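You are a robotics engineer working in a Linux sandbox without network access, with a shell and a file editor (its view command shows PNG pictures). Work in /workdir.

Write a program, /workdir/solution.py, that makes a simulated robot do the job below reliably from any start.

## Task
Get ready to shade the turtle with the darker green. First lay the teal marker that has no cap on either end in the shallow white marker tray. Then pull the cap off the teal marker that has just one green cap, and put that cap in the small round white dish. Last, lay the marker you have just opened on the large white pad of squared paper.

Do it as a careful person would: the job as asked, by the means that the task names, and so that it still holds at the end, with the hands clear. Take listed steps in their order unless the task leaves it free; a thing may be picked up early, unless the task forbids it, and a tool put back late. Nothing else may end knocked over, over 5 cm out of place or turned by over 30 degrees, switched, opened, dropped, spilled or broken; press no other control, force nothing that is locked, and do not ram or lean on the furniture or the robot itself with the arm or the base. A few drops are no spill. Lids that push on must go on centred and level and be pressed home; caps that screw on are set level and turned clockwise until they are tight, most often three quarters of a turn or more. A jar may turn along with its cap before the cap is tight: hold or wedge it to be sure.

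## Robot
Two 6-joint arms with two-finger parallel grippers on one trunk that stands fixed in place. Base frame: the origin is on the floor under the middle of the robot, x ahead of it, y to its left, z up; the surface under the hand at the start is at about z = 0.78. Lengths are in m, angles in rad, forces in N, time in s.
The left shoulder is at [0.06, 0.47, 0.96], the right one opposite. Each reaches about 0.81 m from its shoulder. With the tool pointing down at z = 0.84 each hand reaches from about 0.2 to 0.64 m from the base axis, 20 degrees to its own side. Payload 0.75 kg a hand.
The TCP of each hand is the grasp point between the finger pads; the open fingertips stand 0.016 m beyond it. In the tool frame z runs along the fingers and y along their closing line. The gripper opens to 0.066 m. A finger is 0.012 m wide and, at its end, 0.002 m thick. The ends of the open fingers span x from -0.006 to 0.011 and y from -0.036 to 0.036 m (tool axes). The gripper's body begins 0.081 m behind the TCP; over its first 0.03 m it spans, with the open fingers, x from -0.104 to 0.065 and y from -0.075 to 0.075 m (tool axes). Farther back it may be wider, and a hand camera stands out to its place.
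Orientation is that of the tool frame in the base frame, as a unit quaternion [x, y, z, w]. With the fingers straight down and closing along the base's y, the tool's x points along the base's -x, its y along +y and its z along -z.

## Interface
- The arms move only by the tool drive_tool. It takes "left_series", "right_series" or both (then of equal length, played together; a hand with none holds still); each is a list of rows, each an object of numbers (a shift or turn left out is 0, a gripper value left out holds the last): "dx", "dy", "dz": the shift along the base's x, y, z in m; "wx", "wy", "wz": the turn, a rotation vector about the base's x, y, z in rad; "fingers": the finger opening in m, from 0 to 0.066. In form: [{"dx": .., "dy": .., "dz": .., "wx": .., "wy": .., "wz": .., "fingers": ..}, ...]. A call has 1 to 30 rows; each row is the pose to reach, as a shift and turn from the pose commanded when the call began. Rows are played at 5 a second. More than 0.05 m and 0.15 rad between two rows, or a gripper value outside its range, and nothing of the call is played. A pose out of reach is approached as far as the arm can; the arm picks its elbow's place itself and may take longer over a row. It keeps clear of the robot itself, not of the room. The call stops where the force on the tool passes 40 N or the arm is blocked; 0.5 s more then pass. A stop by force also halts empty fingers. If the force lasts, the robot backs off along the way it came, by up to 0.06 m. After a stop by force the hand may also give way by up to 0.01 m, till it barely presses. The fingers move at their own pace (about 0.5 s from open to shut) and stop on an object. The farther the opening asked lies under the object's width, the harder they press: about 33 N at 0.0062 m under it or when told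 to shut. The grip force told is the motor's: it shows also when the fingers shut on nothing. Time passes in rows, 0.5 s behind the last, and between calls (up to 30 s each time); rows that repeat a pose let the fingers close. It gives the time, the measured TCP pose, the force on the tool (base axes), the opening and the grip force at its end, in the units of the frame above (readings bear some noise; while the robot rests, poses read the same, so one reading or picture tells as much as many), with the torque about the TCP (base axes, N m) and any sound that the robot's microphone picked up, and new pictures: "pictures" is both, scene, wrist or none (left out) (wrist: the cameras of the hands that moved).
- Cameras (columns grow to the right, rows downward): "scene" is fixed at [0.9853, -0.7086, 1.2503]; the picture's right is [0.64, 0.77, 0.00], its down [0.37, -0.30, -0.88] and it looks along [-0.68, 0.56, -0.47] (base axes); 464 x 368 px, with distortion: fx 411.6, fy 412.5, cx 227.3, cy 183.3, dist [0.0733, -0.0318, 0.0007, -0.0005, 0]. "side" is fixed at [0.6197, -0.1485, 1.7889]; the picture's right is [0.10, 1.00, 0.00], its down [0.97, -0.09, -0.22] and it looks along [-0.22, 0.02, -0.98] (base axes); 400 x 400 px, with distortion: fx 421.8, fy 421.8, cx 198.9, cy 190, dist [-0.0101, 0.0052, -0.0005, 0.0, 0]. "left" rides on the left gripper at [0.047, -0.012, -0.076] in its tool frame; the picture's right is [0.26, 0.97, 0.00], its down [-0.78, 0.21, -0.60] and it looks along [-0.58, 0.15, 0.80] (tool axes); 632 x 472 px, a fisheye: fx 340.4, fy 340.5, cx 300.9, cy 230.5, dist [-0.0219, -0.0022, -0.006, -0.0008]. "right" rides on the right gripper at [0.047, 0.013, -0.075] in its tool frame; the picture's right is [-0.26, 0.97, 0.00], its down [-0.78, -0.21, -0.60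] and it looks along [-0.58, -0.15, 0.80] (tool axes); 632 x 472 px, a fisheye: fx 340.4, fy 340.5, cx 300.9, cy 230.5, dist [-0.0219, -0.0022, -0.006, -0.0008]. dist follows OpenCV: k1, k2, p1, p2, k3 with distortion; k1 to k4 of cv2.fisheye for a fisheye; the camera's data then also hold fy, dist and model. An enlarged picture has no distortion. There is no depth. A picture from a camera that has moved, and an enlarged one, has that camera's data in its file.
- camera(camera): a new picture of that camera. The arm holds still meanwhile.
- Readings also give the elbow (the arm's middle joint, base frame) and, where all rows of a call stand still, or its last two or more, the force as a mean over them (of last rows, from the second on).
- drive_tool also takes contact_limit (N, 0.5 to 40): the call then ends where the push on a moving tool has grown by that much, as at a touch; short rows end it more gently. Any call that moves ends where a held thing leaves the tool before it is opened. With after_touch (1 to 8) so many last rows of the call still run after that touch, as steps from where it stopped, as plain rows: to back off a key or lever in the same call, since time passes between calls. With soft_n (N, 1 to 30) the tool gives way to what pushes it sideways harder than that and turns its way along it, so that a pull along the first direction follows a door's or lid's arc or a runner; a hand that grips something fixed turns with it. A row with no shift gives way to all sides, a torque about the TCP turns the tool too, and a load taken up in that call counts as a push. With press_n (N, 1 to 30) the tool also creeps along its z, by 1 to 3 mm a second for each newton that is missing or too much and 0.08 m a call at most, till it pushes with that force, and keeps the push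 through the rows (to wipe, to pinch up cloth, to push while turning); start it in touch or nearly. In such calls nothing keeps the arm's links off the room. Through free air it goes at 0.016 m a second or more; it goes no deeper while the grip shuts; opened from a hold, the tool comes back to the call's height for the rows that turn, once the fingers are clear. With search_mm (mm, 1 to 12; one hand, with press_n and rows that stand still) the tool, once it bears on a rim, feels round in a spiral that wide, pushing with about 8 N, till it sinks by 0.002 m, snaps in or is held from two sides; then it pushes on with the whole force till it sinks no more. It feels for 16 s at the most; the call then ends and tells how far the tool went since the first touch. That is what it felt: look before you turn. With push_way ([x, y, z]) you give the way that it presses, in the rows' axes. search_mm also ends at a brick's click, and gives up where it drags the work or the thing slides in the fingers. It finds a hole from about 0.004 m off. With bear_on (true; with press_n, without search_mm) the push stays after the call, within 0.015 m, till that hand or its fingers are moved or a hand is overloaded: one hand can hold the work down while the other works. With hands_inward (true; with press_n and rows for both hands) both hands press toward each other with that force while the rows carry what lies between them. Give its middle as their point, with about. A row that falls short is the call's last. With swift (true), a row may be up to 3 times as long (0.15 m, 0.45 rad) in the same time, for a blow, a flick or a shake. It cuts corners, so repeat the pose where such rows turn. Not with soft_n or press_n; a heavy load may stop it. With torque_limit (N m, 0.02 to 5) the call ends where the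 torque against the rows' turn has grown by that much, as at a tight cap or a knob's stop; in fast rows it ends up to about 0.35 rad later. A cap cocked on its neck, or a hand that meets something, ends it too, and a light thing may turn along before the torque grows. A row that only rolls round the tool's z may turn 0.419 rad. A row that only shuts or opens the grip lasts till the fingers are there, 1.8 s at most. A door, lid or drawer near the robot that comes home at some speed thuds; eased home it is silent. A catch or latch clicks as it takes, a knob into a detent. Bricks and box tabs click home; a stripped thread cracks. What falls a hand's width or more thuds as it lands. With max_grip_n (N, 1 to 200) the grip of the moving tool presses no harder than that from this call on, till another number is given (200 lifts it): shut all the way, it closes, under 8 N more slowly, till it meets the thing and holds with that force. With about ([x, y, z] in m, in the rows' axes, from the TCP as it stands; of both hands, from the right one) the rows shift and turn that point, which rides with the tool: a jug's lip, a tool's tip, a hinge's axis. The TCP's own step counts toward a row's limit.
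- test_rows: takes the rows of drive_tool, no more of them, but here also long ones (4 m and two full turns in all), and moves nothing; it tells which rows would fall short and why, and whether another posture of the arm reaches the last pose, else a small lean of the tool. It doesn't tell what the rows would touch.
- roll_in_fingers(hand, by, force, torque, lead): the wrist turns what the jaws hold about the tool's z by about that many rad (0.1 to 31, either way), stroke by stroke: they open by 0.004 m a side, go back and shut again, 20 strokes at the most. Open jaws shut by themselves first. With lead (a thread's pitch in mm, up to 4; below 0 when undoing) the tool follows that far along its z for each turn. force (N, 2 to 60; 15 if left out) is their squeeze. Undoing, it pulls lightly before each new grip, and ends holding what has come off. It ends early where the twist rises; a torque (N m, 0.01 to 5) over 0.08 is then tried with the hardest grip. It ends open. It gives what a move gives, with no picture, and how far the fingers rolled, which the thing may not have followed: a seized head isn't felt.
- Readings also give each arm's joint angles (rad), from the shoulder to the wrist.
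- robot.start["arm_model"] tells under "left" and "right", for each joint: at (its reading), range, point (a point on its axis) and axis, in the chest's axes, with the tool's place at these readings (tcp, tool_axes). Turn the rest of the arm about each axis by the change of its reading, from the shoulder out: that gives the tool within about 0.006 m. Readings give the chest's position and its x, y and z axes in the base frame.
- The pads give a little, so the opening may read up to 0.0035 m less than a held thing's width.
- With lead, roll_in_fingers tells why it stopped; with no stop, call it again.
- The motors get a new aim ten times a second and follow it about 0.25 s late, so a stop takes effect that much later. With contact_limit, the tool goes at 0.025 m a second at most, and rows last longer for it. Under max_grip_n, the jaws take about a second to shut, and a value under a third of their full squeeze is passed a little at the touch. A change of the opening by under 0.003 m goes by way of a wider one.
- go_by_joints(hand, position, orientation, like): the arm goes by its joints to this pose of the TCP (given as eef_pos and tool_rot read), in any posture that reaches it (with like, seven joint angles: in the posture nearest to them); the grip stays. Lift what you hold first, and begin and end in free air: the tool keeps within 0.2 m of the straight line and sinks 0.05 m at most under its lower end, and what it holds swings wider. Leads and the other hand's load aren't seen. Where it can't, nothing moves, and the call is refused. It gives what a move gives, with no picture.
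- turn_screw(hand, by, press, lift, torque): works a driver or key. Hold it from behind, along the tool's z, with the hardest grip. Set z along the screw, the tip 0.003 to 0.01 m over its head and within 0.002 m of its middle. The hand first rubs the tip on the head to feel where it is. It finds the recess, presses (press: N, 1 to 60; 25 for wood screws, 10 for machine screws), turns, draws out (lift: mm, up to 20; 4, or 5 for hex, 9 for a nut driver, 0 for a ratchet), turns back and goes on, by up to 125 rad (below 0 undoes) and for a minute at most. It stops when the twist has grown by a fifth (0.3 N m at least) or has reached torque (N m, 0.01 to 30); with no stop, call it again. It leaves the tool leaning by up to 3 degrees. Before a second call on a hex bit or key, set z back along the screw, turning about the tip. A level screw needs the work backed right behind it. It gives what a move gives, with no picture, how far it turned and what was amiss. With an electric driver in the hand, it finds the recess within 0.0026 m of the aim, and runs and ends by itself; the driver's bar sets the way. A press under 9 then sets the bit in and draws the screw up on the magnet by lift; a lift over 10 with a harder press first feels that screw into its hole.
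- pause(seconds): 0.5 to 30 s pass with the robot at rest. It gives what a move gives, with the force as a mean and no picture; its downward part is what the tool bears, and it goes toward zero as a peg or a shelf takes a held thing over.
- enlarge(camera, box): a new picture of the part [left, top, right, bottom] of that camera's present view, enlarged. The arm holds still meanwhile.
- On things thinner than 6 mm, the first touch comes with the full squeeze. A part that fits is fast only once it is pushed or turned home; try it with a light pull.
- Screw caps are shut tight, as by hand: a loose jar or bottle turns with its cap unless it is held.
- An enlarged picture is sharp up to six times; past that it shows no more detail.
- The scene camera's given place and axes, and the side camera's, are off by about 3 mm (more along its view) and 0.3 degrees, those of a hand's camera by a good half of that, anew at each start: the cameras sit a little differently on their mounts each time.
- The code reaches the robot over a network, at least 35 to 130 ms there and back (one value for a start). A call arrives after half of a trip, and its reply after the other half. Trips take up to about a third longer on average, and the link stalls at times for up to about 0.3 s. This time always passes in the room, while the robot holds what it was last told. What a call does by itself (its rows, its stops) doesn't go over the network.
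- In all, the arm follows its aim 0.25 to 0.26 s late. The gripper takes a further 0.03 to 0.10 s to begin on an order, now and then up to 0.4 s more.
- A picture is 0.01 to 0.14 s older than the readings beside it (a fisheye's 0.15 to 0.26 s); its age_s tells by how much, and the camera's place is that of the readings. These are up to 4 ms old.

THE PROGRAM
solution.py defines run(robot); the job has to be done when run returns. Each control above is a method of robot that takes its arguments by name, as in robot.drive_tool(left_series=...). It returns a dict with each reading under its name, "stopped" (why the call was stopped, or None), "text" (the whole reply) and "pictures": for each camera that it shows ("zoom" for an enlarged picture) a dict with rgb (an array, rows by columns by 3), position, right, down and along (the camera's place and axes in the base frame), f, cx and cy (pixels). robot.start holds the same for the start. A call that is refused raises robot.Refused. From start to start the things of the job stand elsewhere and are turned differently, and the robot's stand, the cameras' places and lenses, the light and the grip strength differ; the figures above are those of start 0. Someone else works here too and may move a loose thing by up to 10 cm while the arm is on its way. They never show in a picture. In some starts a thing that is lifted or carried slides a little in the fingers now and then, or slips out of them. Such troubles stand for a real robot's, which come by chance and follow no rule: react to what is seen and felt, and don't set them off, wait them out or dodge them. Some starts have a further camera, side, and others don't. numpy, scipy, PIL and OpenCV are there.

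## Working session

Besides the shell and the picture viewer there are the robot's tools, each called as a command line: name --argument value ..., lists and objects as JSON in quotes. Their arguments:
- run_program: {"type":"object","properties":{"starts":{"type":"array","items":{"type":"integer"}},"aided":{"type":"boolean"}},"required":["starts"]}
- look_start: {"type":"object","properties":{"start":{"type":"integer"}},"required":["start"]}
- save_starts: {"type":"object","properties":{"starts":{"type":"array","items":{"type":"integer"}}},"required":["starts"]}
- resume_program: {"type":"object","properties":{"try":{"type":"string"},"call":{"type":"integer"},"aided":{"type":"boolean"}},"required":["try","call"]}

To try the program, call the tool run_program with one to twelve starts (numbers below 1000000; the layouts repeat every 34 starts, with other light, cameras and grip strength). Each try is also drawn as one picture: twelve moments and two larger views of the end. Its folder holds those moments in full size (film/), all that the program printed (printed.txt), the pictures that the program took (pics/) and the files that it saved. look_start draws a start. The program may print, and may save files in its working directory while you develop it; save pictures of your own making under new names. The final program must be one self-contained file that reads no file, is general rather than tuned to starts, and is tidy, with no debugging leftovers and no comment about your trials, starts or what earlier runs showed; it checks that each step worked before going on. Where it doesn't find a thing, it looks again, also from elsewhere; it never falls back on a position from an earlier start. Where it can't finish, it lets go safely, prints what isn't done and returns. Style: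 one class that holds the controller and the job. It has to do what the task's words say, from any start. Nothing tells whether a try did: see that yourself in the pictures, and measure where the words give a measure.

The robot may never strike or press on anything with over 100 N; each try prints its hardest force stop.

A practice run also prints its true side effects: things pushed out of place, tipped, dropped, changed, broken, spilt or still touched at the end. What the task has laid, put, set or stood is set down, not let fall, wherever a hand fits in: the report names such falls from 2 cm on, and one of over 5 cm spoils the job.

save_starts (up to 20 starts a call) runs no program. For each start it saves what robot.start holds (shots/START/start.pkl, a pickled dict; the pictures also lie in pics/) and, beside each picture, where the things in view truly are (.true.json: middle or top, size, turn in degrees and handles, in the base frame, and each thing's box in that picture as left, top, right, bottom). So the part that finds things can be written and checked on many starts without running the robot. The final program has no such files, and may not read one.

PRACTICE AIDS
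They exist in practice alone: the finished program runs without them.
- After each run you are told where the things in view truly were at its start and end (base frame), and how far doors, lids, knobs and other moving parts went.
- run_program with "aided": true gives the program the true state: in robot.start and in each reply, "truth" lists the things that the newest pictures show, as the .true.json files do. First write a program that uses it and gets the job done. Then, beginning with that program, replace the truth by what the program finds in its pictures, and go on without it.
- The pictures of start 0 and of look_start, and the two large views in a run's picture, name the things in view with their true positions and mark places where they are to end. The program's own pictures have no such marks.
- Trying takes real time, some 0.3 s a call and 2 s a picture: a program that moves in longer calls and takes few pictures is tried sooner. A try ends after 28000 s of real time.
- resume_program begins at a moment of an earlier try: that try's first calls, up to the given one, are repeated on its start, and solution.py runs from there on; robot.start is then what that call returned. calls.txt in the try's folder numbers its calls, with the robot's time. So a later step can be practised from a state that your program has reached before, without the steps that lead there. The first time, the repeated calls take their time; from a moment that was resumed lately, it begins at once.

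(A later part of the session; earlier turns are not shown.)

```bash
cd /workdir; sed -n 800,1161p solution.py
```

```text
    def obstacles(self, *but):
        """The discs that each thing but these takes up, as it was last seen."""
        return {name: SHAPES[name].bars @ found.axes.T + found.place * [1, 1, 0]
                for name, found in self.known.items() if name not in but and found.sighted}

    def room(self, points, *but):
        """How far each point keeps off all things but these."""
        return clearance(points, np.vstack([np.zeros((0, 3)), *self.obstacles(*but).values()]))

    def identify(self, name, views, middle, radius):
        """The thing as these views show it, or None. Partly hidden, it counts only if it lies as it did before."""
        shape, last = SHAPES[name], self.known.get(name)
        middle = np.r_[middle[:2], (TABLE if name in FLOORS else self.floor(middle)) + shape.rest]
        for thing in candidates(views, shape, middle, radius):
            if last and shape.turns == 36 and thing.axes[:, 0] @ last.axes[:, 0] < 0:
                thing.axes = thing.axes * [-1, -1, 1]
            moved = np.linalg.norm((thing.place - last.place)[:2]) if last else 0
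            stayed = last and last.sighted and moved < 0.012 and thing.axes[:, 0] @ last.axes[:, 0] > 0.97
            plain = thing.likely and thing.checked and thing.seen > (0.35 if thing.match > 0.85 else 0.5)
            spine = thing.place + np.outer([-0.03, 0, 0.03], thing.axes[:, 0])
            another = name not in FLOORS and self.room(spine, name, "dish").max() < 0.004
            too_far = moved > 0.2 and name not in self.lost
            if stayed and thing.fits or plain and not another and not too_far:
                thing.sighted = True
                return thing
        return None

    def outlooks(self, hand, name):
        """Views to seek a thing in, each with a middle and a radius: from here first, then from elsewhere."""
        last, axes = self.known.get(name), self.pose(hand)[1]
        for aside in [None, *ASIDES] if last else []:
            if aside is not None:
                step = turn(tool_yaw(axes) * UP) @ aside * [1, 1, not self.grips[hand]]
                tip = np.r_[last.place[:2], TABLE + CARRY] + step
                tip = draw_in(self.arms[hand], np.r_[max(tip[0], NEAREST), tip[1:]], axes)
                self.make_room(hand, tip)
                self.travel(hand, tip, axes)
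            view = self.look(hand)
            self.check_grip(hand, [view])
            if not SHAPES[name].wide:
                yield [view], last.place, 0.14
            yield [view, self.overview(last.place)], last.place, 0.14
        for middle in MIDDLES:
            yield [self.overview(middle)], middle, 0.3
        self.put_back(hand)
        for tip, axes in LOOKOUTS[hand]:
            self.make_room(hand, tip)
            self.travel(hand, tip, axes)
            yield outlook_from(self.look(hand))

    def locate(self, hand, *names):
        """Seek a thing, which may show as any of these, and tell as which it does."""
        for outlook in self.outlooks(hand, names[0]):
            for name in names:
                thing = self.identify(name, *outlook)
                if thing:
                    self.known[name] = thing
                    self.lost.discard(name)
                    return name
        self.lost.update(set(names) - {"cap"})  # other green caps lie about, so a far one is never taken
        raise RuntimeError(f"the {names[0]} is not to be seen")

    def survey(self):
        """Map the table, calibrate both arms from their lookouts, and find the things of the job."""
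        views = {hand: {} for hand in HANDS}
        for lookout in (0, 1, 2, 3) * 2:
            if all(lookout in views[hand] for hand in HANDS):
                continue
            self.move({hand: LOOKOUTS[hand][lookout] for hand in HANDS})
            first = self.table_map is None
            if first:
                self.map_table()
            for hand in HANDS:
                view = self.seat_camera(hand) if first else self.look(hand)
                if hand in self.calibrated:
                    views[hand][lookout] = view
        if not all(views.values()):
            raise RuntimeError("the hand pictures don't match the scene camera's")
        self.park("left")
        for name, hand in (("tray", "right"), ("pad", "right"), ("dish", "left"),
                           ("capped marker", "right"), ("bare marker", "right")):
            finds = [self.identify(name, *outlook_from(view)) for view in views[hand].values()]
            if any(finds):
                self.known[name] = max(filter(None, finds), key=lambda thing: thing.match * thing.seen)
            else:
                self.locate(hand, name)

    # ------------------------------------------------------------ handling

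    def held_pose(self, hand):
        if not self.grips[hand]:
            raise RuntimeError(f"the {hand} hand is empty")
        return thing_pose(self.grips[hand], *self.pose(hand))

    def check_grip(self, hand, views):
        """Measure how the held thing sits in the fingers. False if the views don't show it there."""
        grip, (tip, axes) = self.grips[hand], self.pose(hand)
        if not grip:
            return False
        freedom = [0.012, 0.003, 0.004, 0, 0.08 * (grip.name != "cap"), 0.03]
        thing = fit(views, SHAPES[grip.name], *thing_pose(grip.first, tip, axes), freedom)
        if thing.likely:
            grip.place, grip.axes = axes.T @ (thing.place - tip), axes.T @ thing.axes
        return thing.likely

    def forget_grip(self, hand):
        """The hand holds nothing any more; its thing is to be sought below where it was."""
        place, axes = self.held_pose(hand)
        self.known[self.grips[hand].name] = Record(place=place, axes=turn(heading(axes[:, 0]) * UP), sighted=False)
        self.grips[hand] = None

    def shut(self, hand, grip):
        self.fingers(hand, 0.0)
        if not 0.0095 < self.arms[hand].opening < 0.0165:
            self.fingers(hand, GAPE)
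            raise RuntimeError(f"the {hand} hand has missed the {grip.name}")
        self.grips[hand], grip.taken = grip, self.pose(hand)
        self.known.pop(grip.name, None)

    def let_go(self, hand):
        """Open just enough, and rise straight up."""
        self.forget_grip(hand)
        self.fingers(hand, 0.026)
        tip, axes = self.pose(hand)
        self.move({hand: (np.r_[tip[:2], TABLE + CRUISE], axes)}, 0.01)

    def set_down(self, *hands):
        """Lay whatever these hands hold on what is below it, lowering them together."""
        goals = {}
        for hand in hands:
            if self.grips[hand]:
                place, (tip, axes) = self.held_pose(hand)[0], self.pose(hand)
                goals[hand] = tip + (self.floor(place) + THICK / 2 + HOVER - place[2]) * UP, axes
        if goals:
            self.move(goals, 0.008)
        for hand in goals:
            if self.grips[hand]:
                self.let_go(hand)

    def put_back(self, hand):
        """Lay whatever the hand holds down where it was taken."""
        if self.grips[hand]:
            tip, axes = self.grips[hand].taken
            self.make_room(hand, tip)
            self.travel(hand, np.r_[tip[:2], TABLE + CARRY], axes)
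            self.set_down(hand)

    def park(self, hand):
        self.put_back(hand)
        self.travel(hand, *LOOKOUTS[hand][0])

    def make_room(self, hand, point):
        """Take the other hand off to its own side if it is near this point."""
        other, side = ("left", 1) if hand == "right" else ("right", -1)
        tip, axes = self.pose(other)
        if np.linalg.norm((tip - point)[:2]) < 0.2:
            self.travel(other, np.array([0.36, point[1] + side * 0.24, max(tip[2], TABLE + CARRY)]), axes)

    def grasp_spots(self, name):
        """Spots to grip a lying thing at: in line with it and at its middle, unless a finger has no room there."""
        found, grip = self.known[name], make_grip(name)
        bars = {other: (discs - found.place * [1, 1, 0]) @ found.axes for other, discs in self.obstacles(name).items()}
        bars[name] = SHAPES[name].bars
        blades = (np.array(finger_parts(GAPE)[:2]) - TIP - grip.place) @ grip.axes
        tips, roots = blades[:, :4].reshape(-1, 3), blades[:, 4:].reshape(-1, 3)
        places, spots = box(GRIP_SHIFTS[name], np.linspace(-0.009, 0.009, 13), (0,)), []
        for way in (0,) if name == "capped marker" else (0, np.pi):
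            for skew in np.linspace(-0.6, 0.6, 9):
                room = 0.009
                for other, discs in bars.items():
                    share = (SHAPES[other].rest - tips[:, 2:] - THICK / 2) / (roots - tips)[:, 2:]
                    outline = np.vstack([tips, tips + share * (roots - tips)]) @ turn((way + skew) * UP).T
                    room = np.minimum(room, clearance(places[:, None] + outline, discs).min(axis=1))
                merits = 10 * room - np.abs(places) @ [0.3, 1, 0] - 0.1 * abs(skew)
                spots += [(merit, place, way + skew) for merit, place in zip(merits, places)]
        return spots

    def spot_pose(self, grip, target, spot):
        """The hand's pose for a spot on the target."""
        found = self.known[target]
        height = TABLE + FLOORS[target] + HOVER if target in FLOORS else self.floor(found.place)
        place = np.r_[(found.place + found.axes @ spot[1])[:2], height + THICK / 2]
        return hand_pose(grip, place, found.axes @ turn(spot[2] * UP))

    def rank_spots(self, hand, grip, target):
        """The spots on the target, the best first; a long stretch or swing of the arm counts against one."""
        def cost(spot):
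            pose = self.spot_pose(grip, target, spot)
            stretch = np.linalg.norm(wrist_offset(self.arms[hand], *pose))
            return 0.15 * max(stretch - 0.52, 0) + 0.002 * abs(self.swing(hand, *pose)) - spot[0]

        return sorted(SPOTS[target] if target in SPOTS else self.grasp_spots(target), key=cost)

    def aim(self, hand, grip, target, spots):
        """The hand's pose for the first of these spots that it reaches; those before are dropped."""
        while spots:
            tip, axes = self.spot_pose(grip, target, spots[0])
            if all(self.reaches(hand, tip + rise * UP, axes) for rise in (0, 0.05)):
                return tip, axes
            spots.pop(0)
        raise RuntimeError(f"the {target} is out of the {hand} hand's reach")

    def approach(self, hand, grip, target, rises):
        """Go down to a spot on the target, finding the target anew at each height and following it."""
        spots, stage, loaded = self.rank_spots(hand, grip, target), 0, self.grips[hand]
        tip, axes = self.aim(hand, grip, target, spots)
        blind = set()  # the stages at which the hand had to step aside, only to find the target where it was
        for _ in range(10):
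            self.make_room(hand, tip)
            self.travel(hand, tip + rises[stage] * UP, axes)
            before, stand = self.known[target].place, self.pose(hand)[0]
            if stage in blind:
                self.check_grip(hand, [self.look(hand)])
            else:
                self.locate(hand, target)
            if loaded and not self.grips[hand]:
                raise RuntimeError(f"the {grip.name} is no longer in the hand")
            if np.linalg.norm(self.known[target].place - before) > 0.02:
                spots, blind = self.rank_spots(hand, grip, target), set()
            elif np.linalg.norm(self.pose(hand)[0] - stand) > 0.02:
                blind.add(stage)
            tip, axes = self.aim(hand, grip, target, spots)
            offset = self.pose(hand)[0] - tip
            miss = np.linalg.norm(offset[:2]) + 0.05 * abs(self.swing(hand, tip, axes))
            if stage == len(rises) - 1 and miss < 0.007 and offset[2] < 0.004:
                return
            stage = 0 if miss > 0.025 else min(stage + 1, len(rises) - (1 if miss < 0.007 else 2))
        raise RuntimeError(f"the {hand} hand can't settle on the {target}")

    def hover(self, hand, *names):
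        """Look at a lying thing from above, with the fingers wide, and tell as which of these it shows."""
        grip = make_grip(names[0])
        tip, axes = self.aim(hand, grip, names[0], self.rank_spots(hand, grip, names[0]))
        self.make_room(hand, tip)
        self.travel(hand, tip + 0.1 * UP, axes)
        if self.arms[hand].opening < 0.06:
            self.fingers(hand, 0.066)
        return self.locate(hand, *names)

    def pick(self, hand, name):
        grip = make_grip(name)
        self.fingers(hand, GAPE)
        self.approach(hand, grip, name, (0.07, 0.028, 0))
        place, axes = thing_pose(grip, *self.pose(hand))
        self.shut(hand, make_grip(name, (self.known[name].place - place) @ axes[:, 0]))
        tip, axes = self.pose(hand)
        self.move({hand: (np.r_[tip[:2], TABLE + CARRY], axes)}, 0.008)
        if not self.check_grip(hand, [self.look(hand)]):
            self.set_down(hand)
            raise RuntimeError(f"the {hand} hand hasn't got hold of the {name}")

    def lies_in(self, hand, name, holder):
        thing = self.known[name]
        if np.linalg.norm((thing.place - self.known[holder].place)[:2]) > 0.16:
            return False
        self.locate(hand, holder)
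        half = (0.01 if name == "cap" else 0.066) * thing.axes[:, 0]
        found = self.known[holder]
        return margin(holder, (thing.place + [-half, half] - found.place) @ found.axes) > 0

    def put(self, hand, name, holder):
        """Bring a thing into its holder, unless it is seen to lie there. True once it is seen there."""
        if not self.grips[hand]:
            self.hover(hand, name)
            if self.lies_in(hand, name, holder):
                return True
            self.pick(hand, name)
        self.approach(hand, self.grips[hand], holder, (0.035, 0))
        self.let_go(hand)
        return False

    # ------------------------------------------------------------ pulling the cap off

    def meeting_pose(self):
        """Where the marker is held for both hands to reach it, its cap to the left and clear of the dish."""
        def room(place):
            return min(0.04, self.room(place + box((0,), (0, 0.06, 0.12), (0,)), "cap").min())

        axes = turn(np.pi / 2 * UP)
        places = box((0.38, 0.34, 0.41, 0.3), (-0.06, -0.09, -0.12), (TABLE + CARRY + DEPTH,))
        for place in sorted(places, key=room, reverse=True):
            if self.reaches("left", *self.cap_pose(place, axes)):
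                return place, axes
        raise RuntimeError("the hands find no place to meet")

    @staticmethod
    def cap_pose(place, axes):
        """The left hand's pose on the cap of a marker with this pose."""
        return hand_pose(make_grip("cap"), place + CAP_AT * axes[:, 0], turn(heading(-axes[:, 0]) * UP))

    def grip_cap(self):
        """Bring the left hand in from above and behind the cap, both cameras watching it, and shut."""
        self.fingers("left", 0.04)
        for back in [0.07, 0.025] + [0] * 6:
            place, axes = self.held_pose("right")
            tip, pointing = self.cap_pose(place, axes)
            self.move({"left": (tip + back * (axes[:, 0] + UP), pointing)}, max(0.005, back / 3))
            if not self.check_grip("right", [self.look(hand) for hand in HANDS]):
                raise RuntimeError("the capped marker isn't seen in the right hand")
            if self.grips["right"].place[0] < -0.004:
                raise RuntimeError("the marker is gripped too near its cap")
            miss = (self.cap_pose(*self.held_pose("right"))[0] - self.pose("left")[0]) @ axes
            if (np.abs(miss) < [0.005, 0.003, 0.003]).all():
                return self.shut("left", make_grip("cap"))
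        raise RuntimeError("the left hand can't settle on the cap")

    def uncap(self):
        """Hold the marker in the right hand and pull its cap off with the left. True once they are seen apart."""
        self.set_down(*HANDS)
        self.park("left")
        after_pull = ["opened marker"] if "opened marker" in self.known else []
        if self.hover("right", *after_pull, "capped marker") == "opened marker":
            return True
        for name in ("opened marker", "cap"):
            self.known.pop(name, None)
        self.pick("right", "capped marker")
        self.travel("right", *hand_pose(self.grips["right"], *self.meeting_pose()))
        self.grip_cap()
        along = self.held_pose("right")[1][:, 0]
        self.grips["right"].name = "opened marker"
        self.move({hand: (self.pose(hand)[0] + way * along, self.pose(hand)[1])
                   for hand, way in (("left", 0.04), ("right", -0.02))}, 0.004)
        views = [self.look(hand) for hand in HANDS]
        return all(self.check_grip(hand, views) for hand in HANDS)

    # ------------------------------------------------------------ the whole job

    def persist(self, placing):
        """Try a step till it is seen to be done."""
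        for _ in range(7):
            try:
                if self.put(*placing) if placing else self.uncap():
                    return
            except (RuntimeError, self.robot.Refused) as setback:
                print(f"Setback: {setback}.")
        raise RuntimeError("too many setbacks")

    def run(self):
        """Do the steps in their order, see that they still hold, and take the hands clear whatever has happened."""
        try:
            self.survey()
            for deed, placing in STEPS:
                self.persist(placing)
                self.undone.remove(deed)
            for deed, placing in STEPS:
                if placing:
                    self.undone.append(deed)
                    self.persist(placing)
                    self.undone.remove(deed)
        except Exception as reason:
            print(f"Giving up: {reason}.")
        for hand in HANDS:
            for way_out in (self.put_back, self.set_down, self.park):
                try:
                    way_out(hand)
                except (RuntimeError, self.robot.Refused) as reason:
                    print(f"The {hand} hand is hindered: {reason}.")
        print("Not done: " + "; ".join(self.undone) + "." if self.undone else "The job is done.")


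def run(robot):
    MarkerJob(robot).run()
```

run_program --starts '[136,137,138,139,140,141,142,143,144,145,146,147]' --aided false

```text
start 136: the program ran to its end; ended at 333 s after 161 calls; force stops 0; side effects: none; picture: runs/022_start136/film.png
truly, at the start (base frame, m): light green marker middle [0.37, -0.135, 0.786], turned 0.0 degrees; marker tray top [0.38, -0.37, 0.782], turned 90.0 degrees; dark green marker middle [0.45, -0.015, 0.787], turned 0.0 degrees; dark green brush tip cap middle [0.45, 0.032, 0.787], turned 0.0 degrees; bead dish top [0.317, 0.202, 0.787], turned -169.0 degrees; grid paper pad middle [0.644, -0.244, 0.782], turned 1.0 degrees; bead dish middle [0.317, 0.202, 0.797], turned -169.0 degrees; sky blue brush tip cap middle [0.316, -0.371, 0.791], turned 89.0 degrees; sky blue marker middle [0.363, -0.372, 0.791], turned 89.0 degrees; marker tray middle [0.38, -0.37, 0.786], turned 90.0 degrees; pink brush tip cap middle [0.318, -0.411, 0.791], turned 90.0 degrees; sky blue fine tip cap middle [0.44, -0.373, 0.791], turned -91.0 degrees; pink marker middle [0.365, -0.411, 0.791], turned 90.0 degrees; pink fine tip cap middle [0.442, -0.411, 0.791], turned -90.0 degrees; yellow brush tip cap middle [0.32, -0.451, 0.791], turned 91.0 degrees; yellow marker middle [0.367, -0.45, 0.791], turned 91.0 degrees
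truly, at the end (base frame, m): light green marker middle [0.392, -0.32, 0.79], turned -90.0 degrees; marker tray top [0.38, -0.37, 0.782], turned 90.0 degrees; dark green marker middle [0.676, -0.262, 0.79], turned -52.0 degrees; dark green brush tip cap middle [0.314, 0.201, 0.794], turned 0.0 degrees; bead dish top [0.317, 0.202, 0.787], turned -169.0 degrees; grid paper pad middle [0.644, -0.244, 0.782], turned 1.0 degrees; pink marker middle [0.365, -0.411, 0.791], turned 90.0 degrees; sky blue marker middle [0.363, -0.372, 0.791], turned 89.0 degrees; yellow marker middle [0.367, -0.45, 0.791], turned 91.0 degrees; pink fine tip cap middle [0.442, -0.411, 0.791], turned -90.0 degrees; bead dish middle [0.317, 0.202, 0.797], turned -169.0 degrees; sky blue fine tip cap middle [0.44, -0.373, 0.791], turned -91.0 degrees; pink brush tip cap middle [0.318, -0.411, 0.791], turned 90.0 degrees; yellow fine tip cap middle [0.444, -0.449, 0.791], turned -89.0 degrees; marker tray middle [0.38, -0.37, 0.786], turned 90.0 degrees; yellow brush tip cap middle [0.32, -0.451, 0.791], turned 91.0 degrees
truly, parts that move: spray button slides from 0 (shut) to 6 (open) mm: -0 at the start, -0 to -0 on the way, -0 at the end; turtle stamp case lid turns from 0 (shut) to 178 (open) degrees: -0 at the start, -0 to -0 on the way, -0 at the end; square punch ram slides from 0 (shut) to 8 (open) mm: -0 at the start, -0 to -0 on the way, -0 at the end; square punch lever turns from 0 (shut) to 20 (open) degrees: -0 at the start, -0 to -0 on the way, -0 at the end
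The job is done.

start 137: the program ran to its end; ended at 325 s after 158 calls; force stops 0; side effects: none; picture: runs/022_start137/film.png
truly, at the start (base frame, m): light green marker middle [0.37, -0.185, 0.786], turned 0.0 degrees; marker tray top [0.38, -0.42, 0.782], turned 90.0 degrees; dark green marker middle [0.45, -0.065, 0.787], turned 0.0 degrees; dark green brush tip cap middle [0.45, -0.018, 0.787], turned 0.0 degrees; bead dish top [0.427, 0.138, 0.787], turned 90.0 degrees; grid paper pad middle [0.607, -0.286, 0.782], turned 19.0 degrees; bead dish middle [0.427, 0.138, 0.797], turned 90.0 degrees; stamp scrubber middle [0.575, 0.24, 0.786], turned -88.0 degrees; sky blue brush tip cap middle [0.316, -0.421, 0.791], turned 89.0 degrees; sky blue marker middle [0.363, -0.422, 0.791], turned 89.0 degrees; marker tray middle [0.38, -0.42, 0.786], turned 90.0 degrees; pink brush tip cap middle [0.318, -0.461, 0.791], turned 90.0 degrees; sky blue fine tip cap middle [0.44, -0.423, 0.791], turned -91.0 degrees; pink marker middle [0.365, -0.461, 0.791], turned 90.0 degrees; spray button middle [0.58, 0.375, 0.892], slid to -0.0 (shut 0.0, open 0.006); light green fine tip cap middle [0.692, 0.003, 0.787], turned 61.0 degrees
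truly, at the end (base frame, m): light green marker middle [0.391, -0.369, 0.79], turned -90.0 degrees; marker tray top [0.38, -0.42, 0.782], turned 90.0 degrees; dark green marker middle [0.642, -0.295, 0.79], turned -34.0 degrees; dark green brush tip cap middle [0.426, 0.137, 0.794], turned 2.0 degrees; bead dish top [0.427, 0.138, 0.787], turned 90.0 degrees; grid paper pad middle [0.607, -0.286, 0.782], turned 19.0 degrees; sky blue marker middle [0.363, -0.422, 0.791], turned 89.0 degrees; pink marker middle [0.365, -0.461, 0.791], turned 90.0 degrees; sky blue fine tip cap middle [0.44, -0.423, 0.791], turned -91.0 degrees; marker tray middle [0.38, -0.42, 0.786], turned 90.0 degrees; sky blue brush tip cap middle [0.316, -0.421, 0.791], turned 89.0 degrees; pink fine tip cap middle [0.442, -0.461, 0.791], turned -90.0 degrees; pink brush tip cap middle [0.318, -0.461, 0.791], turned 90.0 degrees; yellow marker middle [0.367, -0.5, 0.791], turned 91.0 degrees; yellow fine tip cap middle [0.444, -0.499, 0.791], turned -89.0 degrees; yellow brush tip cap middle [0.32, -0.501, 0.791], turned 91.0 degrees
truly, parts that move: spray button slides from 0 (shut) to 6 (open) mm: -0 at the start, -0 to -0 on the way, -0 at the end; turtle stamp case lid turns from 0 (shut) to 178 (open) degrees: -0 at the start, -0 to -0 on the way, -0 at the end; square punch lever turns from 0 (shut) to 20 (open) degrees: -0 at the start, -0 to -0 on the way, -0 at the end
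The job is done.

start 138: the program ran to its end; ended at 314 s after 163 calls; force stops 0; side effects: none; picture: runs/022_start138/film.png
truly, at the start (base frame, m): light green marker middle [0.32, -0.235, 0.786], turned 0.0 degrees; marker tray top [0.33, -0.47, 0.782], turned 90.0 degrees; dark green marker middle [0.4, -0.115, 0.787], turned 0.0 degrees; dark green brush tip cap middle [0.4, -0.068, 0.787], turned 0.0 degrees; bead dish top [0.257, 0.011, 0.787], turned -6.0 degrees; grid paper pad middle [0.533, -0.29, 0.782], turned -92.0 degrees; bead dish middle [0.257, 0.011, 0.797], turned -6.0 degrees; sky blue marker middle [0.313, -0.472, 0.791], turned 89.0 degrees; sky blue fine tip cap middle [0.39, -0.473, 0.791], turned -91.0 degrees; pink marker middle [0.315, -0.511, 0.791], turned 90.0 degrees; marker tray middle [0.33, -0.47, 0.786], turned 90.0 degrees; sky blue brush tip cap middle [0.266, -0.471, 0.791], turned 89.0 degrees; pink fine tip cap middle [0.392, -0.511, 0.791], turned -90.0 degrees; pink brush tip cap middle [0.268, -0.511, 0.791], turned 90.0 degrees; yellow marker middle [0.317, -0.55, 0.791], turned 91.0 degrees; yellow fine tip cap middle [0.394, -0.549, 0.791], turned -89.0 degrees
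truly, at the end (base frame, m): light green marker middle [0.343, -0.417, 0.79], turned -90.0 degrees; marker tray top [0.33, -0.47, 0.782], turned 90.0 degrees; dark green marker middle [0.491, -0.295, 0.79], turned 35.0 degrees; dark green brush tip cap middle [0.257, 0.011, 0.794], turned 0.0 degrees; bead dish top [0.257, 0.011, 0.787], turned -6.0 degrees; grid paper pad middle [0.533, -0.29, 0.782], turned -92.0 degrees; spray button middle [0.53, 0.325, 0.892], slid to -0.0 (shut 0.0, open 0.006); sky blue fine tip cap middle [0.39, -0.473, 0.791], turned -91.0 degrees; sky blue marker middle [0.313, -0.472, 0.791], turned 89.0 degrees; pink fine tip cap middle [0.392, -0.511, 0.791], turned -90.0 degrees; marker tray middle [0.33, -0.47, 0.786], turned 90.0 degrees; pink marker middle [0.315, -0.511, 0.791], turned 90.0 degrees; sky blue brush tip cap middle [0.266, -0.471, 0.791], turned 89.0 degrees; stamp cleaner spray middle [0.53, 0.325, 0.83], turned -90.0 degrees; yellow fine tip cap middle [0.394, -0.549, 0.791], turned -89.0 degrees; yellow marker middle [0.317, -0.55, 0.791], turned 91.0 degrees
truly, parts that move: spray button slides from 0 (shut) to 6 (open) mm: -0 at the start, -0 to -0 on the way, -0 at the end
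The job is done.

start 139: the program ran to its end; ended at 322 s after 165 calls; force stops 0; side effects: none; picture: runs/022_start139/film.png
truly, at the start (base frame, m): light green marker middle [0.37, -0.185, 0.786], turned 0.0 degrees; marker tray top [0.38, -0.42, 0.782], turned 90.0 degrees; dark green marker middle [0.45, -0.065, 0.787], turned 0.0 degrees; dark green brush tip cap middle [0.45, -0.018, 0.787], turned 0.0 degrees; bead dish top [0.299, 0.025, 0.787], turned -101.0 degrees; grid paper pad middle [0.612, -0.31, 0.782], turned -97.0 degrees; bead dish middle [0.299, 0.025, 0.797], turned -101.0 degrees; sky blue brush tip cap middle [0.316, -0.421, 0.791], turned 89.0 degrees; sky blue marker middle [0.363, -0.422, 0.791], turned 89.0 degrees; pink brush tip cap middle [0.318, -0.461, 0.791], turned 90.0 degrees; marker tray middle [0.38, -0.42, 0.786], turned 90.0 degrees; pink marker middle [0.365, -0.461, 0.791], turned 90.0 degrees; yellow brush tip cap middle [0.32, -0.501, 0.791], turned 91.0 degrees; sky blue fine tip cap middle [0.44, -0.423, 0.791], turned -91.0 degrees; yellow marker middle [0.367, -0.5, 0.791], turned 91.0 degrees; pink fine tip cap middle [0.442, -0.461, 0.791], turned -90.0 degrees
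truly, at the end (base frame, m): light green marker middle [0.392, -0.366, 0.79], turned -90.0 degrees; marker tray top [0.38, -0.42, 0.782], turned 90.0 degrees; dark green marker middle [0.561, -0.296, 0.79], turned 9.0 degrees; dark green brush tip cap middle [0.297, 0.025, 0.794], turned 0.0 degrees; bead dish top [0.299, 0.025, 0.787], turned -101.0 degrees; grid paper pad middle [0.612, -0.31, 0.782], turned -97.0 degrees; sky blue marker middle [0.363, -0.422, 0.791], turned 89.0 degrees; pink marker middle [0.365, -0.461, 0.791], turned 90.0 degrees; sky blue fine tip cap middle [0.44, -0.423, 0.791], turned -91.0 degrees; marker tray middle [0.38, -0.42, 0.786], turned 90.0 degrees; sky blue brush tip cap middle [0.316, -0.421, 0.791], turned 89.0 degrees; pink fine tip cap middle [0.442, -0.461, 0.791], turned -90.0 degrees; pink brush tip cap middle [0.318, -0.461, 0.791], turned 90.0 degrees; yellow marker middle [0.367, -0.5, 0.791], turned 91.0 degrees; yellow fine tip cap middle [0.444, -0.499, 0.791], turned -89.0 degrees; yellow brush tip cap middle [0.32, -0.501, 0.791], turned 91.0 degrees
truly, parts that move: spray button slides from 0 (shut) to 6 (open) mm: -0 at the start, -0 to -0 on the way, -0 at the end; square punch ram slides from 0 (shut) to 8 (open) mm: -0 at the start, -0 to -0 on the way, -0 at the end
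The job is done.

start 140: the program ran to its end; ended at 334 s after 165 calls; force stops 0; side effects: none; picture: runs/022_start140/film.png
truly, at the start (base frame, m): light green marker middle [0.37, -0.185, 0.786], turned 0.0 degrees; marker tray top [0.38, -0.42, 0.782], turned 90.0 degrees; dark green marker middle [0.45, -0.065, 0.787], turned 0.0 degrees; dark green brush tip cap middle [0.45, -0.018, 0.787], turned 0.0 degrees; bead dish top [0.404, 0.088, 0.787], turned 81.0 degrees; grid paper pad middle [0.608, -0.192, 0.782], turned 68.0 degrees; bead dish middle [0.404, 0.088, 0.797], turned 81.0 degrees; sky blue marker middle [0.363, -0.422, 0.791], turned 89.0 degrees; sky blue brush tip cap middle [0.316, -0.421, 0.791], turned 89.0 degrees; marker tray middle [0.38, -0.42, 0.786], turned 90.0 degrees; sky blue fine tip cap middle [0.44, -0.423, 0.791], turned -91.0 degrees; pink marker middle [0.365, -0.461, 0.791], turned 90.0 degrees; pink brush tip cap middle [0.318, -0.461, 0.791], turned 90.0 degrees; pink fine tip cap middle [0.442, -0.461, 0.791], turned -90.0 degrees; yellow marker middle [0.367, -0.5, 0.791], turned 91.0 degrees; yellow brush tip cap middle [0.32, -0.501, 0.791], turned 91.0 degrees
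truly, at the end (base frame, m): light green marker middle [0.39, -0.37, 0.79], turned -90.0 degrees; marker tray top [0.38, -0.42, 0.782], turned 90.0 degrees; dark green marker middle [0.662, -0.208, 0.79], turned -45.0 degrees; dark green brush tip cap middle [0.406, 0.086, 0.794], turned -1.0 degrees; bead dish top [0.404, 0.088, 0.787], turned 81.0 degrees; grid paper pad middle [0.608, -0.192, 0.782], turned 68.0 degrees; sky blue marker middle [0.363, -0.422, 0.791], turned 89.0 degrees; sky blue fine tip cap middle [0.44, -0.423, 0.791], turned -91.0 degrees; pink marker middle [0.365, -0.461, 0.791], turned 90.0 degrees; marker tray middle [0.38, -0.42, 0.786], turned 90.0 degrees; sky blue brush tip cap middle [0.316, -0.421, 0.791], turned 89.0 degrees; pink fine tip cap middle [0.442, -0.461, 0.791], turned -90.0 degrees; pink brush tip cap middle [0.318, -0.461, 0.791], turned 90.0 degrees; yellow marker middle [0.367, -0.5, 0.791], turned 91.0 degrees; yellow fine tip cap middle [0.444, -0.499, 0.791], turned -89.0 degrees; yellow brush tip cap middle [0.32, -0.501, 0.791], turned 91.0 degrees
truly, parts that move: spray button slides from 0 (shut) to 6 (open) mm: -0 at the start, -0 to -0 on the way, -0 at the end; turtle stamp case lid turns from 0 (shut) to 178 (open) degrees: -0 at the start, -0 to -0 on the way, -0 at the end; square punch ram slides from 0 (shut) to 8 (open) mm: -0 at the start, -0 to -0 on the way, -0 at the end
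The job is done.

start 141: the program ran to its end; ended at 331 s after 158 calls; force stops 0; side effects: none; picture: runs/022_start141/film.png
truly, at the start (base frame, m): light green marker middle [0.32, -0.185, 0.786], turned 0.0 degrees; marker tray top [0.33, -0.42, 0.782], turned 90.0 degrees; dark green marker middle [0.4, -0.065, 0.787], turned 0.0 degrees; dark green brush tip cap middle [0.4, -0.018, 0.787], turned 0.0 degrees; bead dish top [0.409, 0.152, 0.787], turned 13.0 degrees; grid paper pad middle [0.536, -0.26, 0.782], turned -2.0 degrees; bead dish middle [0.409, 0.152, 0.797], turned 13.0 degrees; sky blue fine tip cap middle [0.39, -0.423, 0.791], turned -91.0 degrees; pink fine tip cap middle [0.392, -0.461, 0.791], turned -90.0 degrees; yellow fine tip cap middle [0.394, -0.499, 0.791], turned -89.0 degrees; sky blue marker middle [0.313, -0.422, 0.791], turned 89.0 degrees; pink marker middle [0.315, -0.461, 0.791], turned 90.0 degrees; marker tray middle [0.33, -0.42, 0.786], turned 90.0 degrees; yellow marker middle [0.317, -0.5, 0.791], turned 91.0 degrees; sky blue brush tip cap middle [0.266, -0.421, 0.791], turned 89.0 degrees; pink brush tip cap middle [0.268, -0.461, 0.791], turned 90.0 degrees
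truly, at the end (base frame, m): light green marker middle [0.349, -0.365, 0.79], turned -90.0 degrees; marker tray top [0.33, -0.42, 0.782], turned 90.0 degrees; dark green marker middle [0.591, -0.256, 0.79], turned -25.0 degrees; dark green brush tip cap middle [0.408, 0.152, 0.794], turned 0.0 degrees; bead dish top [0.409, 0.152, 0.787], turned 13.0 degrees; grid paper pad middle [0.536, -0.26, 0.782], turned -2.0 degrees; spray button middle [0.53, 0.375, 0.892], slid to -0.0 (shut 0.0, open 0.006); sky blue fine tip cap middle [0.39, -0.423, 0.791], turned -91.0 degrees; pink fine tip cap middle [0.392, -0.461, 0.791], turned -90.0 degrees; sky blue marker middle [0.313, -0.422, 0.791], turned 89.0 degrees; pink marker middle [0.315, -0.461, 0.791], turned 90.0 degrees; yellow fine tip cap middle [0.394, -0.499, 0.791], turned -89.0 degrees; marker tray middle [0.33, -0.42, 0.786], turned 90.0 degrees; yellow marker middle [0.317, -0.5, 0.791], turned 91.0 degrees; sky blue brush tip cap middle [0.266, -0.421, 0.791], turned 89.0 degrees; pink brush tip cap middle [0.268, -0.461, 0.791], turned 90.0 degrees
truly, parts that move: spray button slides from 0 (shut) to 6 (open) mm: -0 at the start, -0 to -0 on the way, -0 at the end; turtle stamp case lid turns from 0 (shut) to 178 (open) degrees: -0 at the start, -0 to -0 on the way, -0 at the end; square punch lever turns from 0 (shut) to 20 (open) degrees: -0 at the start, -0 to -0 on the way, -0 at the end
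The job is done.

start 142: the program ran to its end; ended at 340 s after 169 calls; force stops 0; side effects: none; picture: runs/022_start142/film.png
truly, at the start (base frame, m): light green marker middle [0.32, -0.185, 0.786], turned 0.0 degrees; marker tray top [0.33, -0.42, 0.782], turned 90.0 degrees; dark green marker middle [0.4, -0.065, 0.787], turned 0.0 degrees; dark green brush tip cap middle [0.4, -0.018, 0.787], turned 0.0 degrees; bead dish top [0.365, 0.19, 0.787], turned -148.0 degrees; grid paper pad middle [0.553, -0.204, 0.782], turned -107.0 degrees; bead dish middle [0.365, 0.19, 0.797], turned -148.0 degrees; sky blue fine tip cap middle [0.39, -0.423, 0.791], turned -91.0 degrees; sky blue marker middle [0.313, -0.422, 0.791], turned 89.0 degrees; pink fine tip cap middle [0.392, -0.461, 0.791], turned -90.0 degrees; marker tray middle [0.33, -0.42, 0.786], turned 90.0 degrees; pink marker middle [0.315, -0.461, 0.791], turned 90.0 degrees; yellow fine tip cap middle [0.394, -0.499, 0.791], turned -89.0 degrees; sky blue brush tip cap middle [0.266, -0.421, 0.791], turned 89.0 degrees; yellow marker middle [0.317, -0.5, 0.791], turned 91.0 degrees; pink brush tip cap middle [0.268, -0.461, 0.791], turned 90.0 degrees
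truly, at the end (base frame, m): light green marker middle [0.341, -0.369, 0.79], turned -90.0 degrees; marker tray top [0.33, -0.42, 0.782], turned 90.0 degrees; dark green marker middle [0.511, -0.199, 0.79], turned 20.0 degrees; dark green brush tip cap middle [0.364, 0.191, 0.794], turned 1.0 degrees; bead dish top [0.365, 0.19, 0.787], turned -148.0 degrees; grid paper pad middle [0.553, -0.204, 0.782], turned -107.0 degrees; sky blue fine tip cap middle [0.39, -0.423, 0.791], turned -91.0 degrees; pink fine tip cap middle [0.392, -0.461, 0.791], turned -90.0 degrees; sky blue marker middle [0.313, -0.422, 0.791], turned 89.0 degrees; pink marker middle [0.315, -0.461, 0.791], turned 90.0 degrees; marker tray middle [0.33, -0.42, 0.786], turned 90.0 degrees; yellow fine tip cap middle [0.394, -0.499, 0.791], turned -89.0 degrees; bead dish middle [0.365, 0.19, 0.797], turned -148.0 degrees; yellow marker middle [0.317, -0.5, 0.791], turned 91.0 degrees; sky blue brush tip cap middle [0.266, -0.421, 0.791], turned 89.0 degrees; pink brush tip cap middle [0.268, -0.461, 0.791], turned 90.0 degrees
truly, parts that move: spray button slides from 0 (shut) to 6 (open) mm: -0 at the start, -0 to -0 on the way, -0 at the end; turtle stamp case lid turns from 0 (shut) to 178 (open) degrees: -0 at the start, -0 to -0 on the way, -0 at the end
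The job is done.

start 143: the program ran to its end; ended at 333 s after 160 calls; force stops 0; side effects: none; picture: runs/022_start143/film.png
truly, at the start (base frame, m): light green marker middle [0.37, -0.185, 0.786], turned 0.0 degrees; marker tray top [0.38, -0.42, 0.782], turned 90.0 degrees; dark green marker middle [0.45, -0.065, 0.787], turned 0.0 degrees; dark green brush tip cap middle [0.45, -0.018, 0.787], turned 0.0 degrees; bead dish top [0.357, 0.19, 0.787], turned 97.0 degrees; grid paper pad middle [0.629, -0.346, 0.782], turned 100.0 degrees; bead dish middle [0.357, 0.19, 0.797], turned 97.0 degrees; sky blue brush tip cap middle [0.316, -0.421, 0.791], turned 89.0 degrees; sky blue marker middle [0.363, -0.422, 0.791], turned 89.0 degrees; marker tray middle [0.38, -0.42, 0.786], turned 90.0 degrees; pink brush tip cap middle [0.318, -0.461, 0.791], turned 90.0 degrees; pink marker middle [0.365, -0.461, 0.791], turned 90.0 degrees; sky blue fine tip cap middle [0.44, -0.423, 0.791], turned -91.0 degrees; pink fine tip cap middle [0.442, -0.461, 0.791], turned -90.0 degrees; yellow brush tip cap middle [0.32, -0.501, 0.791], turned 91.0 degrees; yellow marker middle [0.367, -0.5, 0.791], turned 91.0 degrees
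truly, at the end (base frame, m): light green marker middle [0.392, -0.37, 0.79], turned -90.0 degrees; marker tray top [0.38, -0.42, 0.782], turned 90.0 degrees; dark green marker middle [0.656, -0.311, 0.79], turned -33.0 degrees; dark green brush tip cap middle [0.356, 0.191, 0.794], turned 2.0 degrees; bead dish top [0.357, 0.19, 0.787], turned 97.0 degrees; grid paper pad middle [0.629, -0.346, 0.782], turned 100.0 degrees; sky blue marker middle [0.363, -0.422, 0.791], turned 89.0 degrees; pink marker middle [0.365, -0.461, 0.791], turned 90.0 degrees; sky blue fine tip cap middle [0.44, -0.423, 0.791], turned -91.0 degrees; marker tray middle [0.38, -0.42, 0.786], turned 90.0 degrees; sky blue brush tip cap middle [0.316, -0.421, 0.791], turned 89.0 degrees; pink fine tip cap middle [0.442, -0.461, 0.791], turned -90.0 degrees; bead dish middle [0.357, 0.19, 0.797], turned 97.0 degrees; pink brush tip cap middle [0.318, -0.461, 0.791], turned 90.0 degrees; yellow marker middle [0.367, -0.5, 0.791], turned 91.0 degrees; yellow fine tip cap middle [0.444, -0.499, 0.791], turned -89.0 degrees
truly, parts that move: spray button slides from 0 (shut) to 6 (open) mm: -0 at the start, -0 to -0 on the way, -0 at the end; turtle stamp case lid turns from 0 (shut) to 178 (open) degrees: -0 at the start, -0 to -0 on the way, -0 at the end; square punch ram slides from 0 (shut) to 8 (open) mm: -0 at the start, -0 to -0 on the way, -0 at the end; square punch lever turns from 0 (shut) to 20 (open) degrees: -0 at the start, -0 to -0 on the way, -0 at the end
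The job is done.

start 144: the program ran to its end; ended at 321 s after 159 calls; force stops 0; side effects: none; picture: runs/022_start144/film.png
truly, at the start (base frame, m): light green marker middle [0.32, -0.135, 0.786], turned 0.0 degrees; marker tray top [0.33, -0.37, 0.782], turned 90.0 degrees; dark green marker middle [0.4, -0.015, 0.787], turned 0.0 degrees; dark green brush tip cap middle [0.4, 0.032, 0.787], turned 0.0 degrees; bead dish top [0.272, 0.043, 0.787], turned -73.0 degrees; grid paper pad middle [0.548, -0.161, 0.782], turned 165.0 degrees; bead dish middle [0.272, 0.043, 0.797], turned -73.0 degrees; sky blue fine tip cap middle [0.39, -0.373, 0.791], turned -91.0 degrees; pink fine tip cap middle [0.392, -0.411, 0.791], turned -90.0 degrees; sky blue marker middle [0.313, -0.372, 0.791], turned 89.0 degrees; marker tray middle [0.33, -0.37, 0.786], turned 90.0 degrees; yellow fine tip cap middle [0.394, -0.449, 0.791], turned -89.0 degrees; pink marker middle [0.315, -0.411, 0.791], turned 90.0 degrees; yellow marker middle [0.317, -0.45, 0.791], turned 91.0 degrees; sky blue brush tip cap middle [0.266, -0.371, 0.791], turned 89.0 degrees; pink brush tip cap middle [0.268, -0.411, 0.791], turned 90.0 degrees
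truly, at the end (base frame, m): light green marker middle [0.341, -0.317, 0.79], turned -90.0 degrees; marker tray top [0.33, -0.37, 0.782], turned 90.0 degrees; dark green marker middle [0.507, -0.133, 0.79], turned -17.0 degrees; dark green brush tip cap middle [0.271, 0.042, 0.794], turned 0.0 degrees; bead dish top [0.272, 0.043, 0.787], turned -73.0 degrees; grid paper pad middle [0.547, -0.161, 0.782], turned 165.0 degrees; pink fine tip cap middle [0.392, -0.411, 0.791], turned -90.0 degrees; sky blue fine tip cap middle [0.39, -0.373, 0.791], turned -91.0 degrees; yellow fine tip cap middle [0.394, -0.449, 0.791], turned -89.0 degrees; pink marker middle [0.315, -0.411, 0.791], turned 90.0 degrees; yellow marker middle [0.317, -0.45, 0.791], turned 91.0 degrees; sky blue marker middle [0.313, -0.372, 0.791], turned 89.0 degrees; marker tray middle [0.33, -0.37, 0.786], turned 90.0 degrees; pink brush tip cap middle [0.268, -0.411, 0.791], turned 90.0 degrees; yellow brush tip cap middle [0.27, -0.451, 0.791], turned 91.0 degrees; sky blue brush tip cap middle [0.266, -0.371, 0.791], turned 89.0 degrees
truly, parts that move: spray button slides from 0 (shut) to 6 (open) mm: -0 at the start, -0 to -0 on the way, -0 at the end; turtle stamp case lid turns from 0 (shut) to 178 (open) degrees: -0 at the start, -0 to -0 on the way, -0 at the end
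The job is done.

start 145: the program ran to its end; ended at 316 s after 158 calls; force stops 0; side effects: none; picture: runs/022_start145/film.png
truly, at the start (base frame, m): light green marker middle [0.37, -0.185, 0.786], turned 0.0 degrees; marker tray top [0.38, -0.42, 0.782], turned 90.0 degrees; dark green marker middle [0.45, -0.065, 0.787], turned 0.0 degrees; dark green brush tip cap middle [0.45, -0.018, 0.787], turned 0.0 degrees; bead dish top [0.328, 0.139, 0.787], turned 163.0 degrees; grid paper pad middle [0.607, -0.267, 0.782], turned -67.0 degrees; bead dish middle [0.328, 0.139, 0.797], turned 163.0 degrees; sky blue fine tip cap middle [0.44, -0.423, 0.791], turned -91.0 degrees; sky blue marker middle [0.363, -0.422, 0.791], turned 89.0 degrees; marker tray middle [0.38, -0.42, 0.786], turned 90.0 degrees; pink fine tip cap middle [0.442, -0.461, 0.791], turned -90.0 degrees; pink marker middle [0.365, -0.461, 0.791], turned 90.0 degrees; sky blue brush tip cap middle [0.316, -0.421, 0.791], turned 89.0 degrees; yellow fine tip cap middle [0.444, -0.499, 0.791], turned -89.0 degrees; pink brush tip cap middle [0.318, -0.461, 0.791], turned 90.0 degrees; yellow marker middle [0.367, -0.5, 0.791], turned 91.0 degrees
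truly, at the end (base frame, m): light green marker middle [0.393, -0.367, 0.79], turned -89.0 degrees; marker tray top [0.38, -0.42, 0.782], turned 90.0 degrees; dark green marker middle [0.571, -0.274, 0.79], turned 0.0 degrees; dark green brush tip cap middle [0.327, 0.138, 0.794], turned 0.0 degrees; bead dish top [0.328, 0.139, 0.787], turned 163.0 degrees; grid paper pad middle [0.607, -0.267, 0.782], turned -67.0 degrees; sky blue marker middle [0.363, -0.422, 0.791], turned 89.0 degrees; pink marker middle [0.365, -0.461, 0.791], turned 90.0 degrees; sky blue fine tip cap middle [0.44, -0.423, 0.791], turned -91.0 degrees; marker tray middle [0.38, -0.42, 0.786], turned 90.0 degrees; sky blue brush tip cap middle [0.316, -0.421, 0.791], turned 89.0 degrees; pink fine tip cap middle [0.442, -0.461, 0.791], turned -90.0 degrees; pink brush tip cap middle [0.318, -0.461, 0.791], turned 90.0 degrees; yellow marker middle [0.367, -0.5, 0.791], turned 91.0 degrees; yellow fine tip cap middle [0.444, -0.499, 0.791], turned -89.0 degrees; yellow brush tip cap middle [0.32, -0.501, 0.791], turned 91.0 degrees
truly, parts that move: spray button slides from 0 (shut) to 6 (open) mm: -0 at the start, -0 to -0 on the way, -0 at the end; turtle stamp case lid turns from 0 (shut) to 178 (open) degrees: -0 at the start, -0 to -0 on the way, -0 at the end
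The job is done.

start 146: the program ran to its end; ended at 317 s after 164 calls; force stops 0; side effects: none; picture: runs/022_start146/film.png
truly, at the start (base frame, m): light green marker middle [0.32, -0.185, 0.786], turned 0.0 degrees; marker tray top [0.33, -0.42, 0.782], turned 90.0 degrees; dark green marker middle [0.4, -0.065, 0.787], turned 0.0 degrees; dark green brush tip cap middle [0.4, -0.018, 0.787], turned 0.0 degrees; bead dish top [0.259, 0.045, 0.787], turned -164.0 degrees; grid paper pad middle [0.573, -0.29, 0.782], turned -83.0 degrees; bead dish middle [0.259, 0.045, 0.797], turned -164.0 degrees; sky blue fine tip cap middle [0.39, -0.423, 0.791], turned -91.0 degrees; sky blue marker middle [0.313, -0.422, 0.791], turned 89.0 degrees; pink fine tip cap middle [0.392, -0.461, 0.791], turned -90.0 degrees; pink marker middle [0.315, -0.461, 0.791], turned 90.0 degrees; marker tray middle [0.33, -0.42, 0.786], turned 90.0 degrees; yellow fine tip cap middle [0.394, -0.499, 0.791], turned -89.0 degrees; sky blue brush tip cap middle [0.266, -0.421, 0.791], turned 89.0 degrees; yellow marker middle [0.317, -0.5, 0.791], turned 91.0 degrees; pink brush tip cap middle [0.268, -0.461, 0.791], turned 90.0 degrees
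truly, at the end (base frame, m): light green marker middle [0.346, -0.368, 0.79], turned -88.0 degrees; marker tray top [0.33, -0.42, 0.782], turned 90.0 degrees; dark green marker middle [0.518, -0.291, 0.79], turned 24.0 degrees; dark green brush tip cap middle [0.257, 0.046, 0.794], turned -1.0 degrees; bead dish top [0.258, 0.045, 0.787], turned -165.0 degrees; grid paper pad middle [0.573, -0.29, 0.782], turned -83.0 degrees; sky blue fine tip cap middle [0.39, -0.423, 0.791], turned -91.0 degrees; pink fine tip cap middle [0.392, -0.461, 0.791], turned -90.0 degrees; sky blue marker middle [0.313, -0.422, 0.791], turned 89.0 degrees; pink marker middle [0.315, -0.461, 0.791], turned 90.0 degrees; marker tray middle [0.33, -0.42, 0.786], turned 90.0 degrees; yellow fine tip cap middle [0.394, -0.499, 0.791], turned -89.0 degrees; yellow marker middle [0.317, -0.5, 0.791], turned 91.0 degrees; sky blue brush tip cap middle [0.266, -0.421, 0.791], turned 89.0 degrees; pink brush tip cap middle [0.268, -0.461, 0.791], turned 90.0 degrees; yellow brush tip cap middle [0.27, -0.501, 0.791], turned 91.0 degrees
truly, parts that move: spray button slides from 0 (shut) to 6 (open) mm: -0 at the start, -0 to -0 on the way, -0 at the end; square punch ram slides from 0 (shut) to 8 (open) mm: -0 at the start, -0 to -0 on the way, -0 at the end; turtle stamp case lid turns from 0 (shut) to 178 (open) degrees: -0 at the start, -0 to -0 on the way, -0 at the end
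The job is done.

start 147: the program ran to its end; ended at 322 s after 158 calls; force stops 0; side effects: none; picture: runs/022_start147/film.png
truly, at the start (base frame, m): light green marker middle [0.32, -0.135, 0.786], turned 0.0 degrees; marker tray top [0.33, -0.37, 0.782], turned 90.0 degrees; dark green marker middle [0.4, -0.015, 0.787], turned 0.0 degrees; dark green brush tip cap middle [0.4, 0.032, 0.787], turned 0.0 degrees; bead dish top [0.256, 0.209, 0.787], turned -9.0 degrees; grid paper pad middle [0.544, -0.136, 0.782], turned 92.0 degrees; bead dish middle [0.256, 0.209, 0.797], turned -9.0 degrees; sky blue marker middle [0.313, -0.372, 0.791], turned 89.0 degrees; sky blue brush tip cap middle [0.266, -0.371, 0.791], turned 89.0 degrees; marker tray middle [0.33, -0.37, 0.786], turned 90.0 degrees; sky blue fine tip cap middle [0.39, -0.373, 0.791], turned -91.0 degrees; pink marker middle [0.315, -0.411, 0.791], turned 90.0 degrees; pink brush tip cap middle [0.268, -0.411, 0.791], turned 90.0 degrees; pink fine tip cap middle [0.392, -0.411, 0.791], turned -90.0 degrees; yellow marker middle [0.317, -0.45, 0.791], turned 91.0 degrees; yellow brush tip cap middle [0.27, -0.451, 0.791], turned 91.0 degrees
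truly, at the end (base frame, m): light green marker middle [0.341, -0.318, 0.79], turned -89.0 degrees; marker tray top [0.33, -0.37, 0.782], turned 90.0 degrees; dark green marker middle [0.591, -0.11, 0.79], turned -21.0 degrees; dark green brush tip cap middle [0.254, 0.208, 0.794], turned 0.0 degrees; bead dish top [0.256, 0.209, 0.787], turned -9.0 degrees; grid paper pad middle [0.544, -0.136, 0.782], turned 92.0 degrees; pink fine tip cap middle [0.392, -0.411, 0.791], turned -90.0 degrees; sky blue fine tip cap middle [0.39, -0.373, 0.791], turned -91.0 degrees; yellow fine tip cap middle [0.394, -0.449, 0.791], turned -89.0 degrees; pink marker middle [0.315, -0.411, 0.791], turned 90.0 degrees; yellow marker middle [0.317, -0.45, 0.791], turned 91.0 degrees; sky blue marker middle [0.313, -0.372, 0.791], turned 89.0 degrees; bead dish middle [0.256, 0.209, 0.797], turned -9.0 degrees; marker tray middle [0.33, -0.37, 0.786], turned 90.0 degrees; pink brush tip cap middle [0.268, -0.411, 0.791], turned 90.0 degrees; yellow brush tip cap middle [0.27, -0.451, 0.791], turned 91.0 degrees
truly, parts that move: spray button slides from 0 (shut) to 6 (open) mm: -0 at the start, -0 to -0 on the way, -0 at the end; turtle stamp case lid turns from 0 (shut) to 178 (open) degrees: -0 at the start, -0 to -0 on the way, -0 at the end
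The job is done.
```

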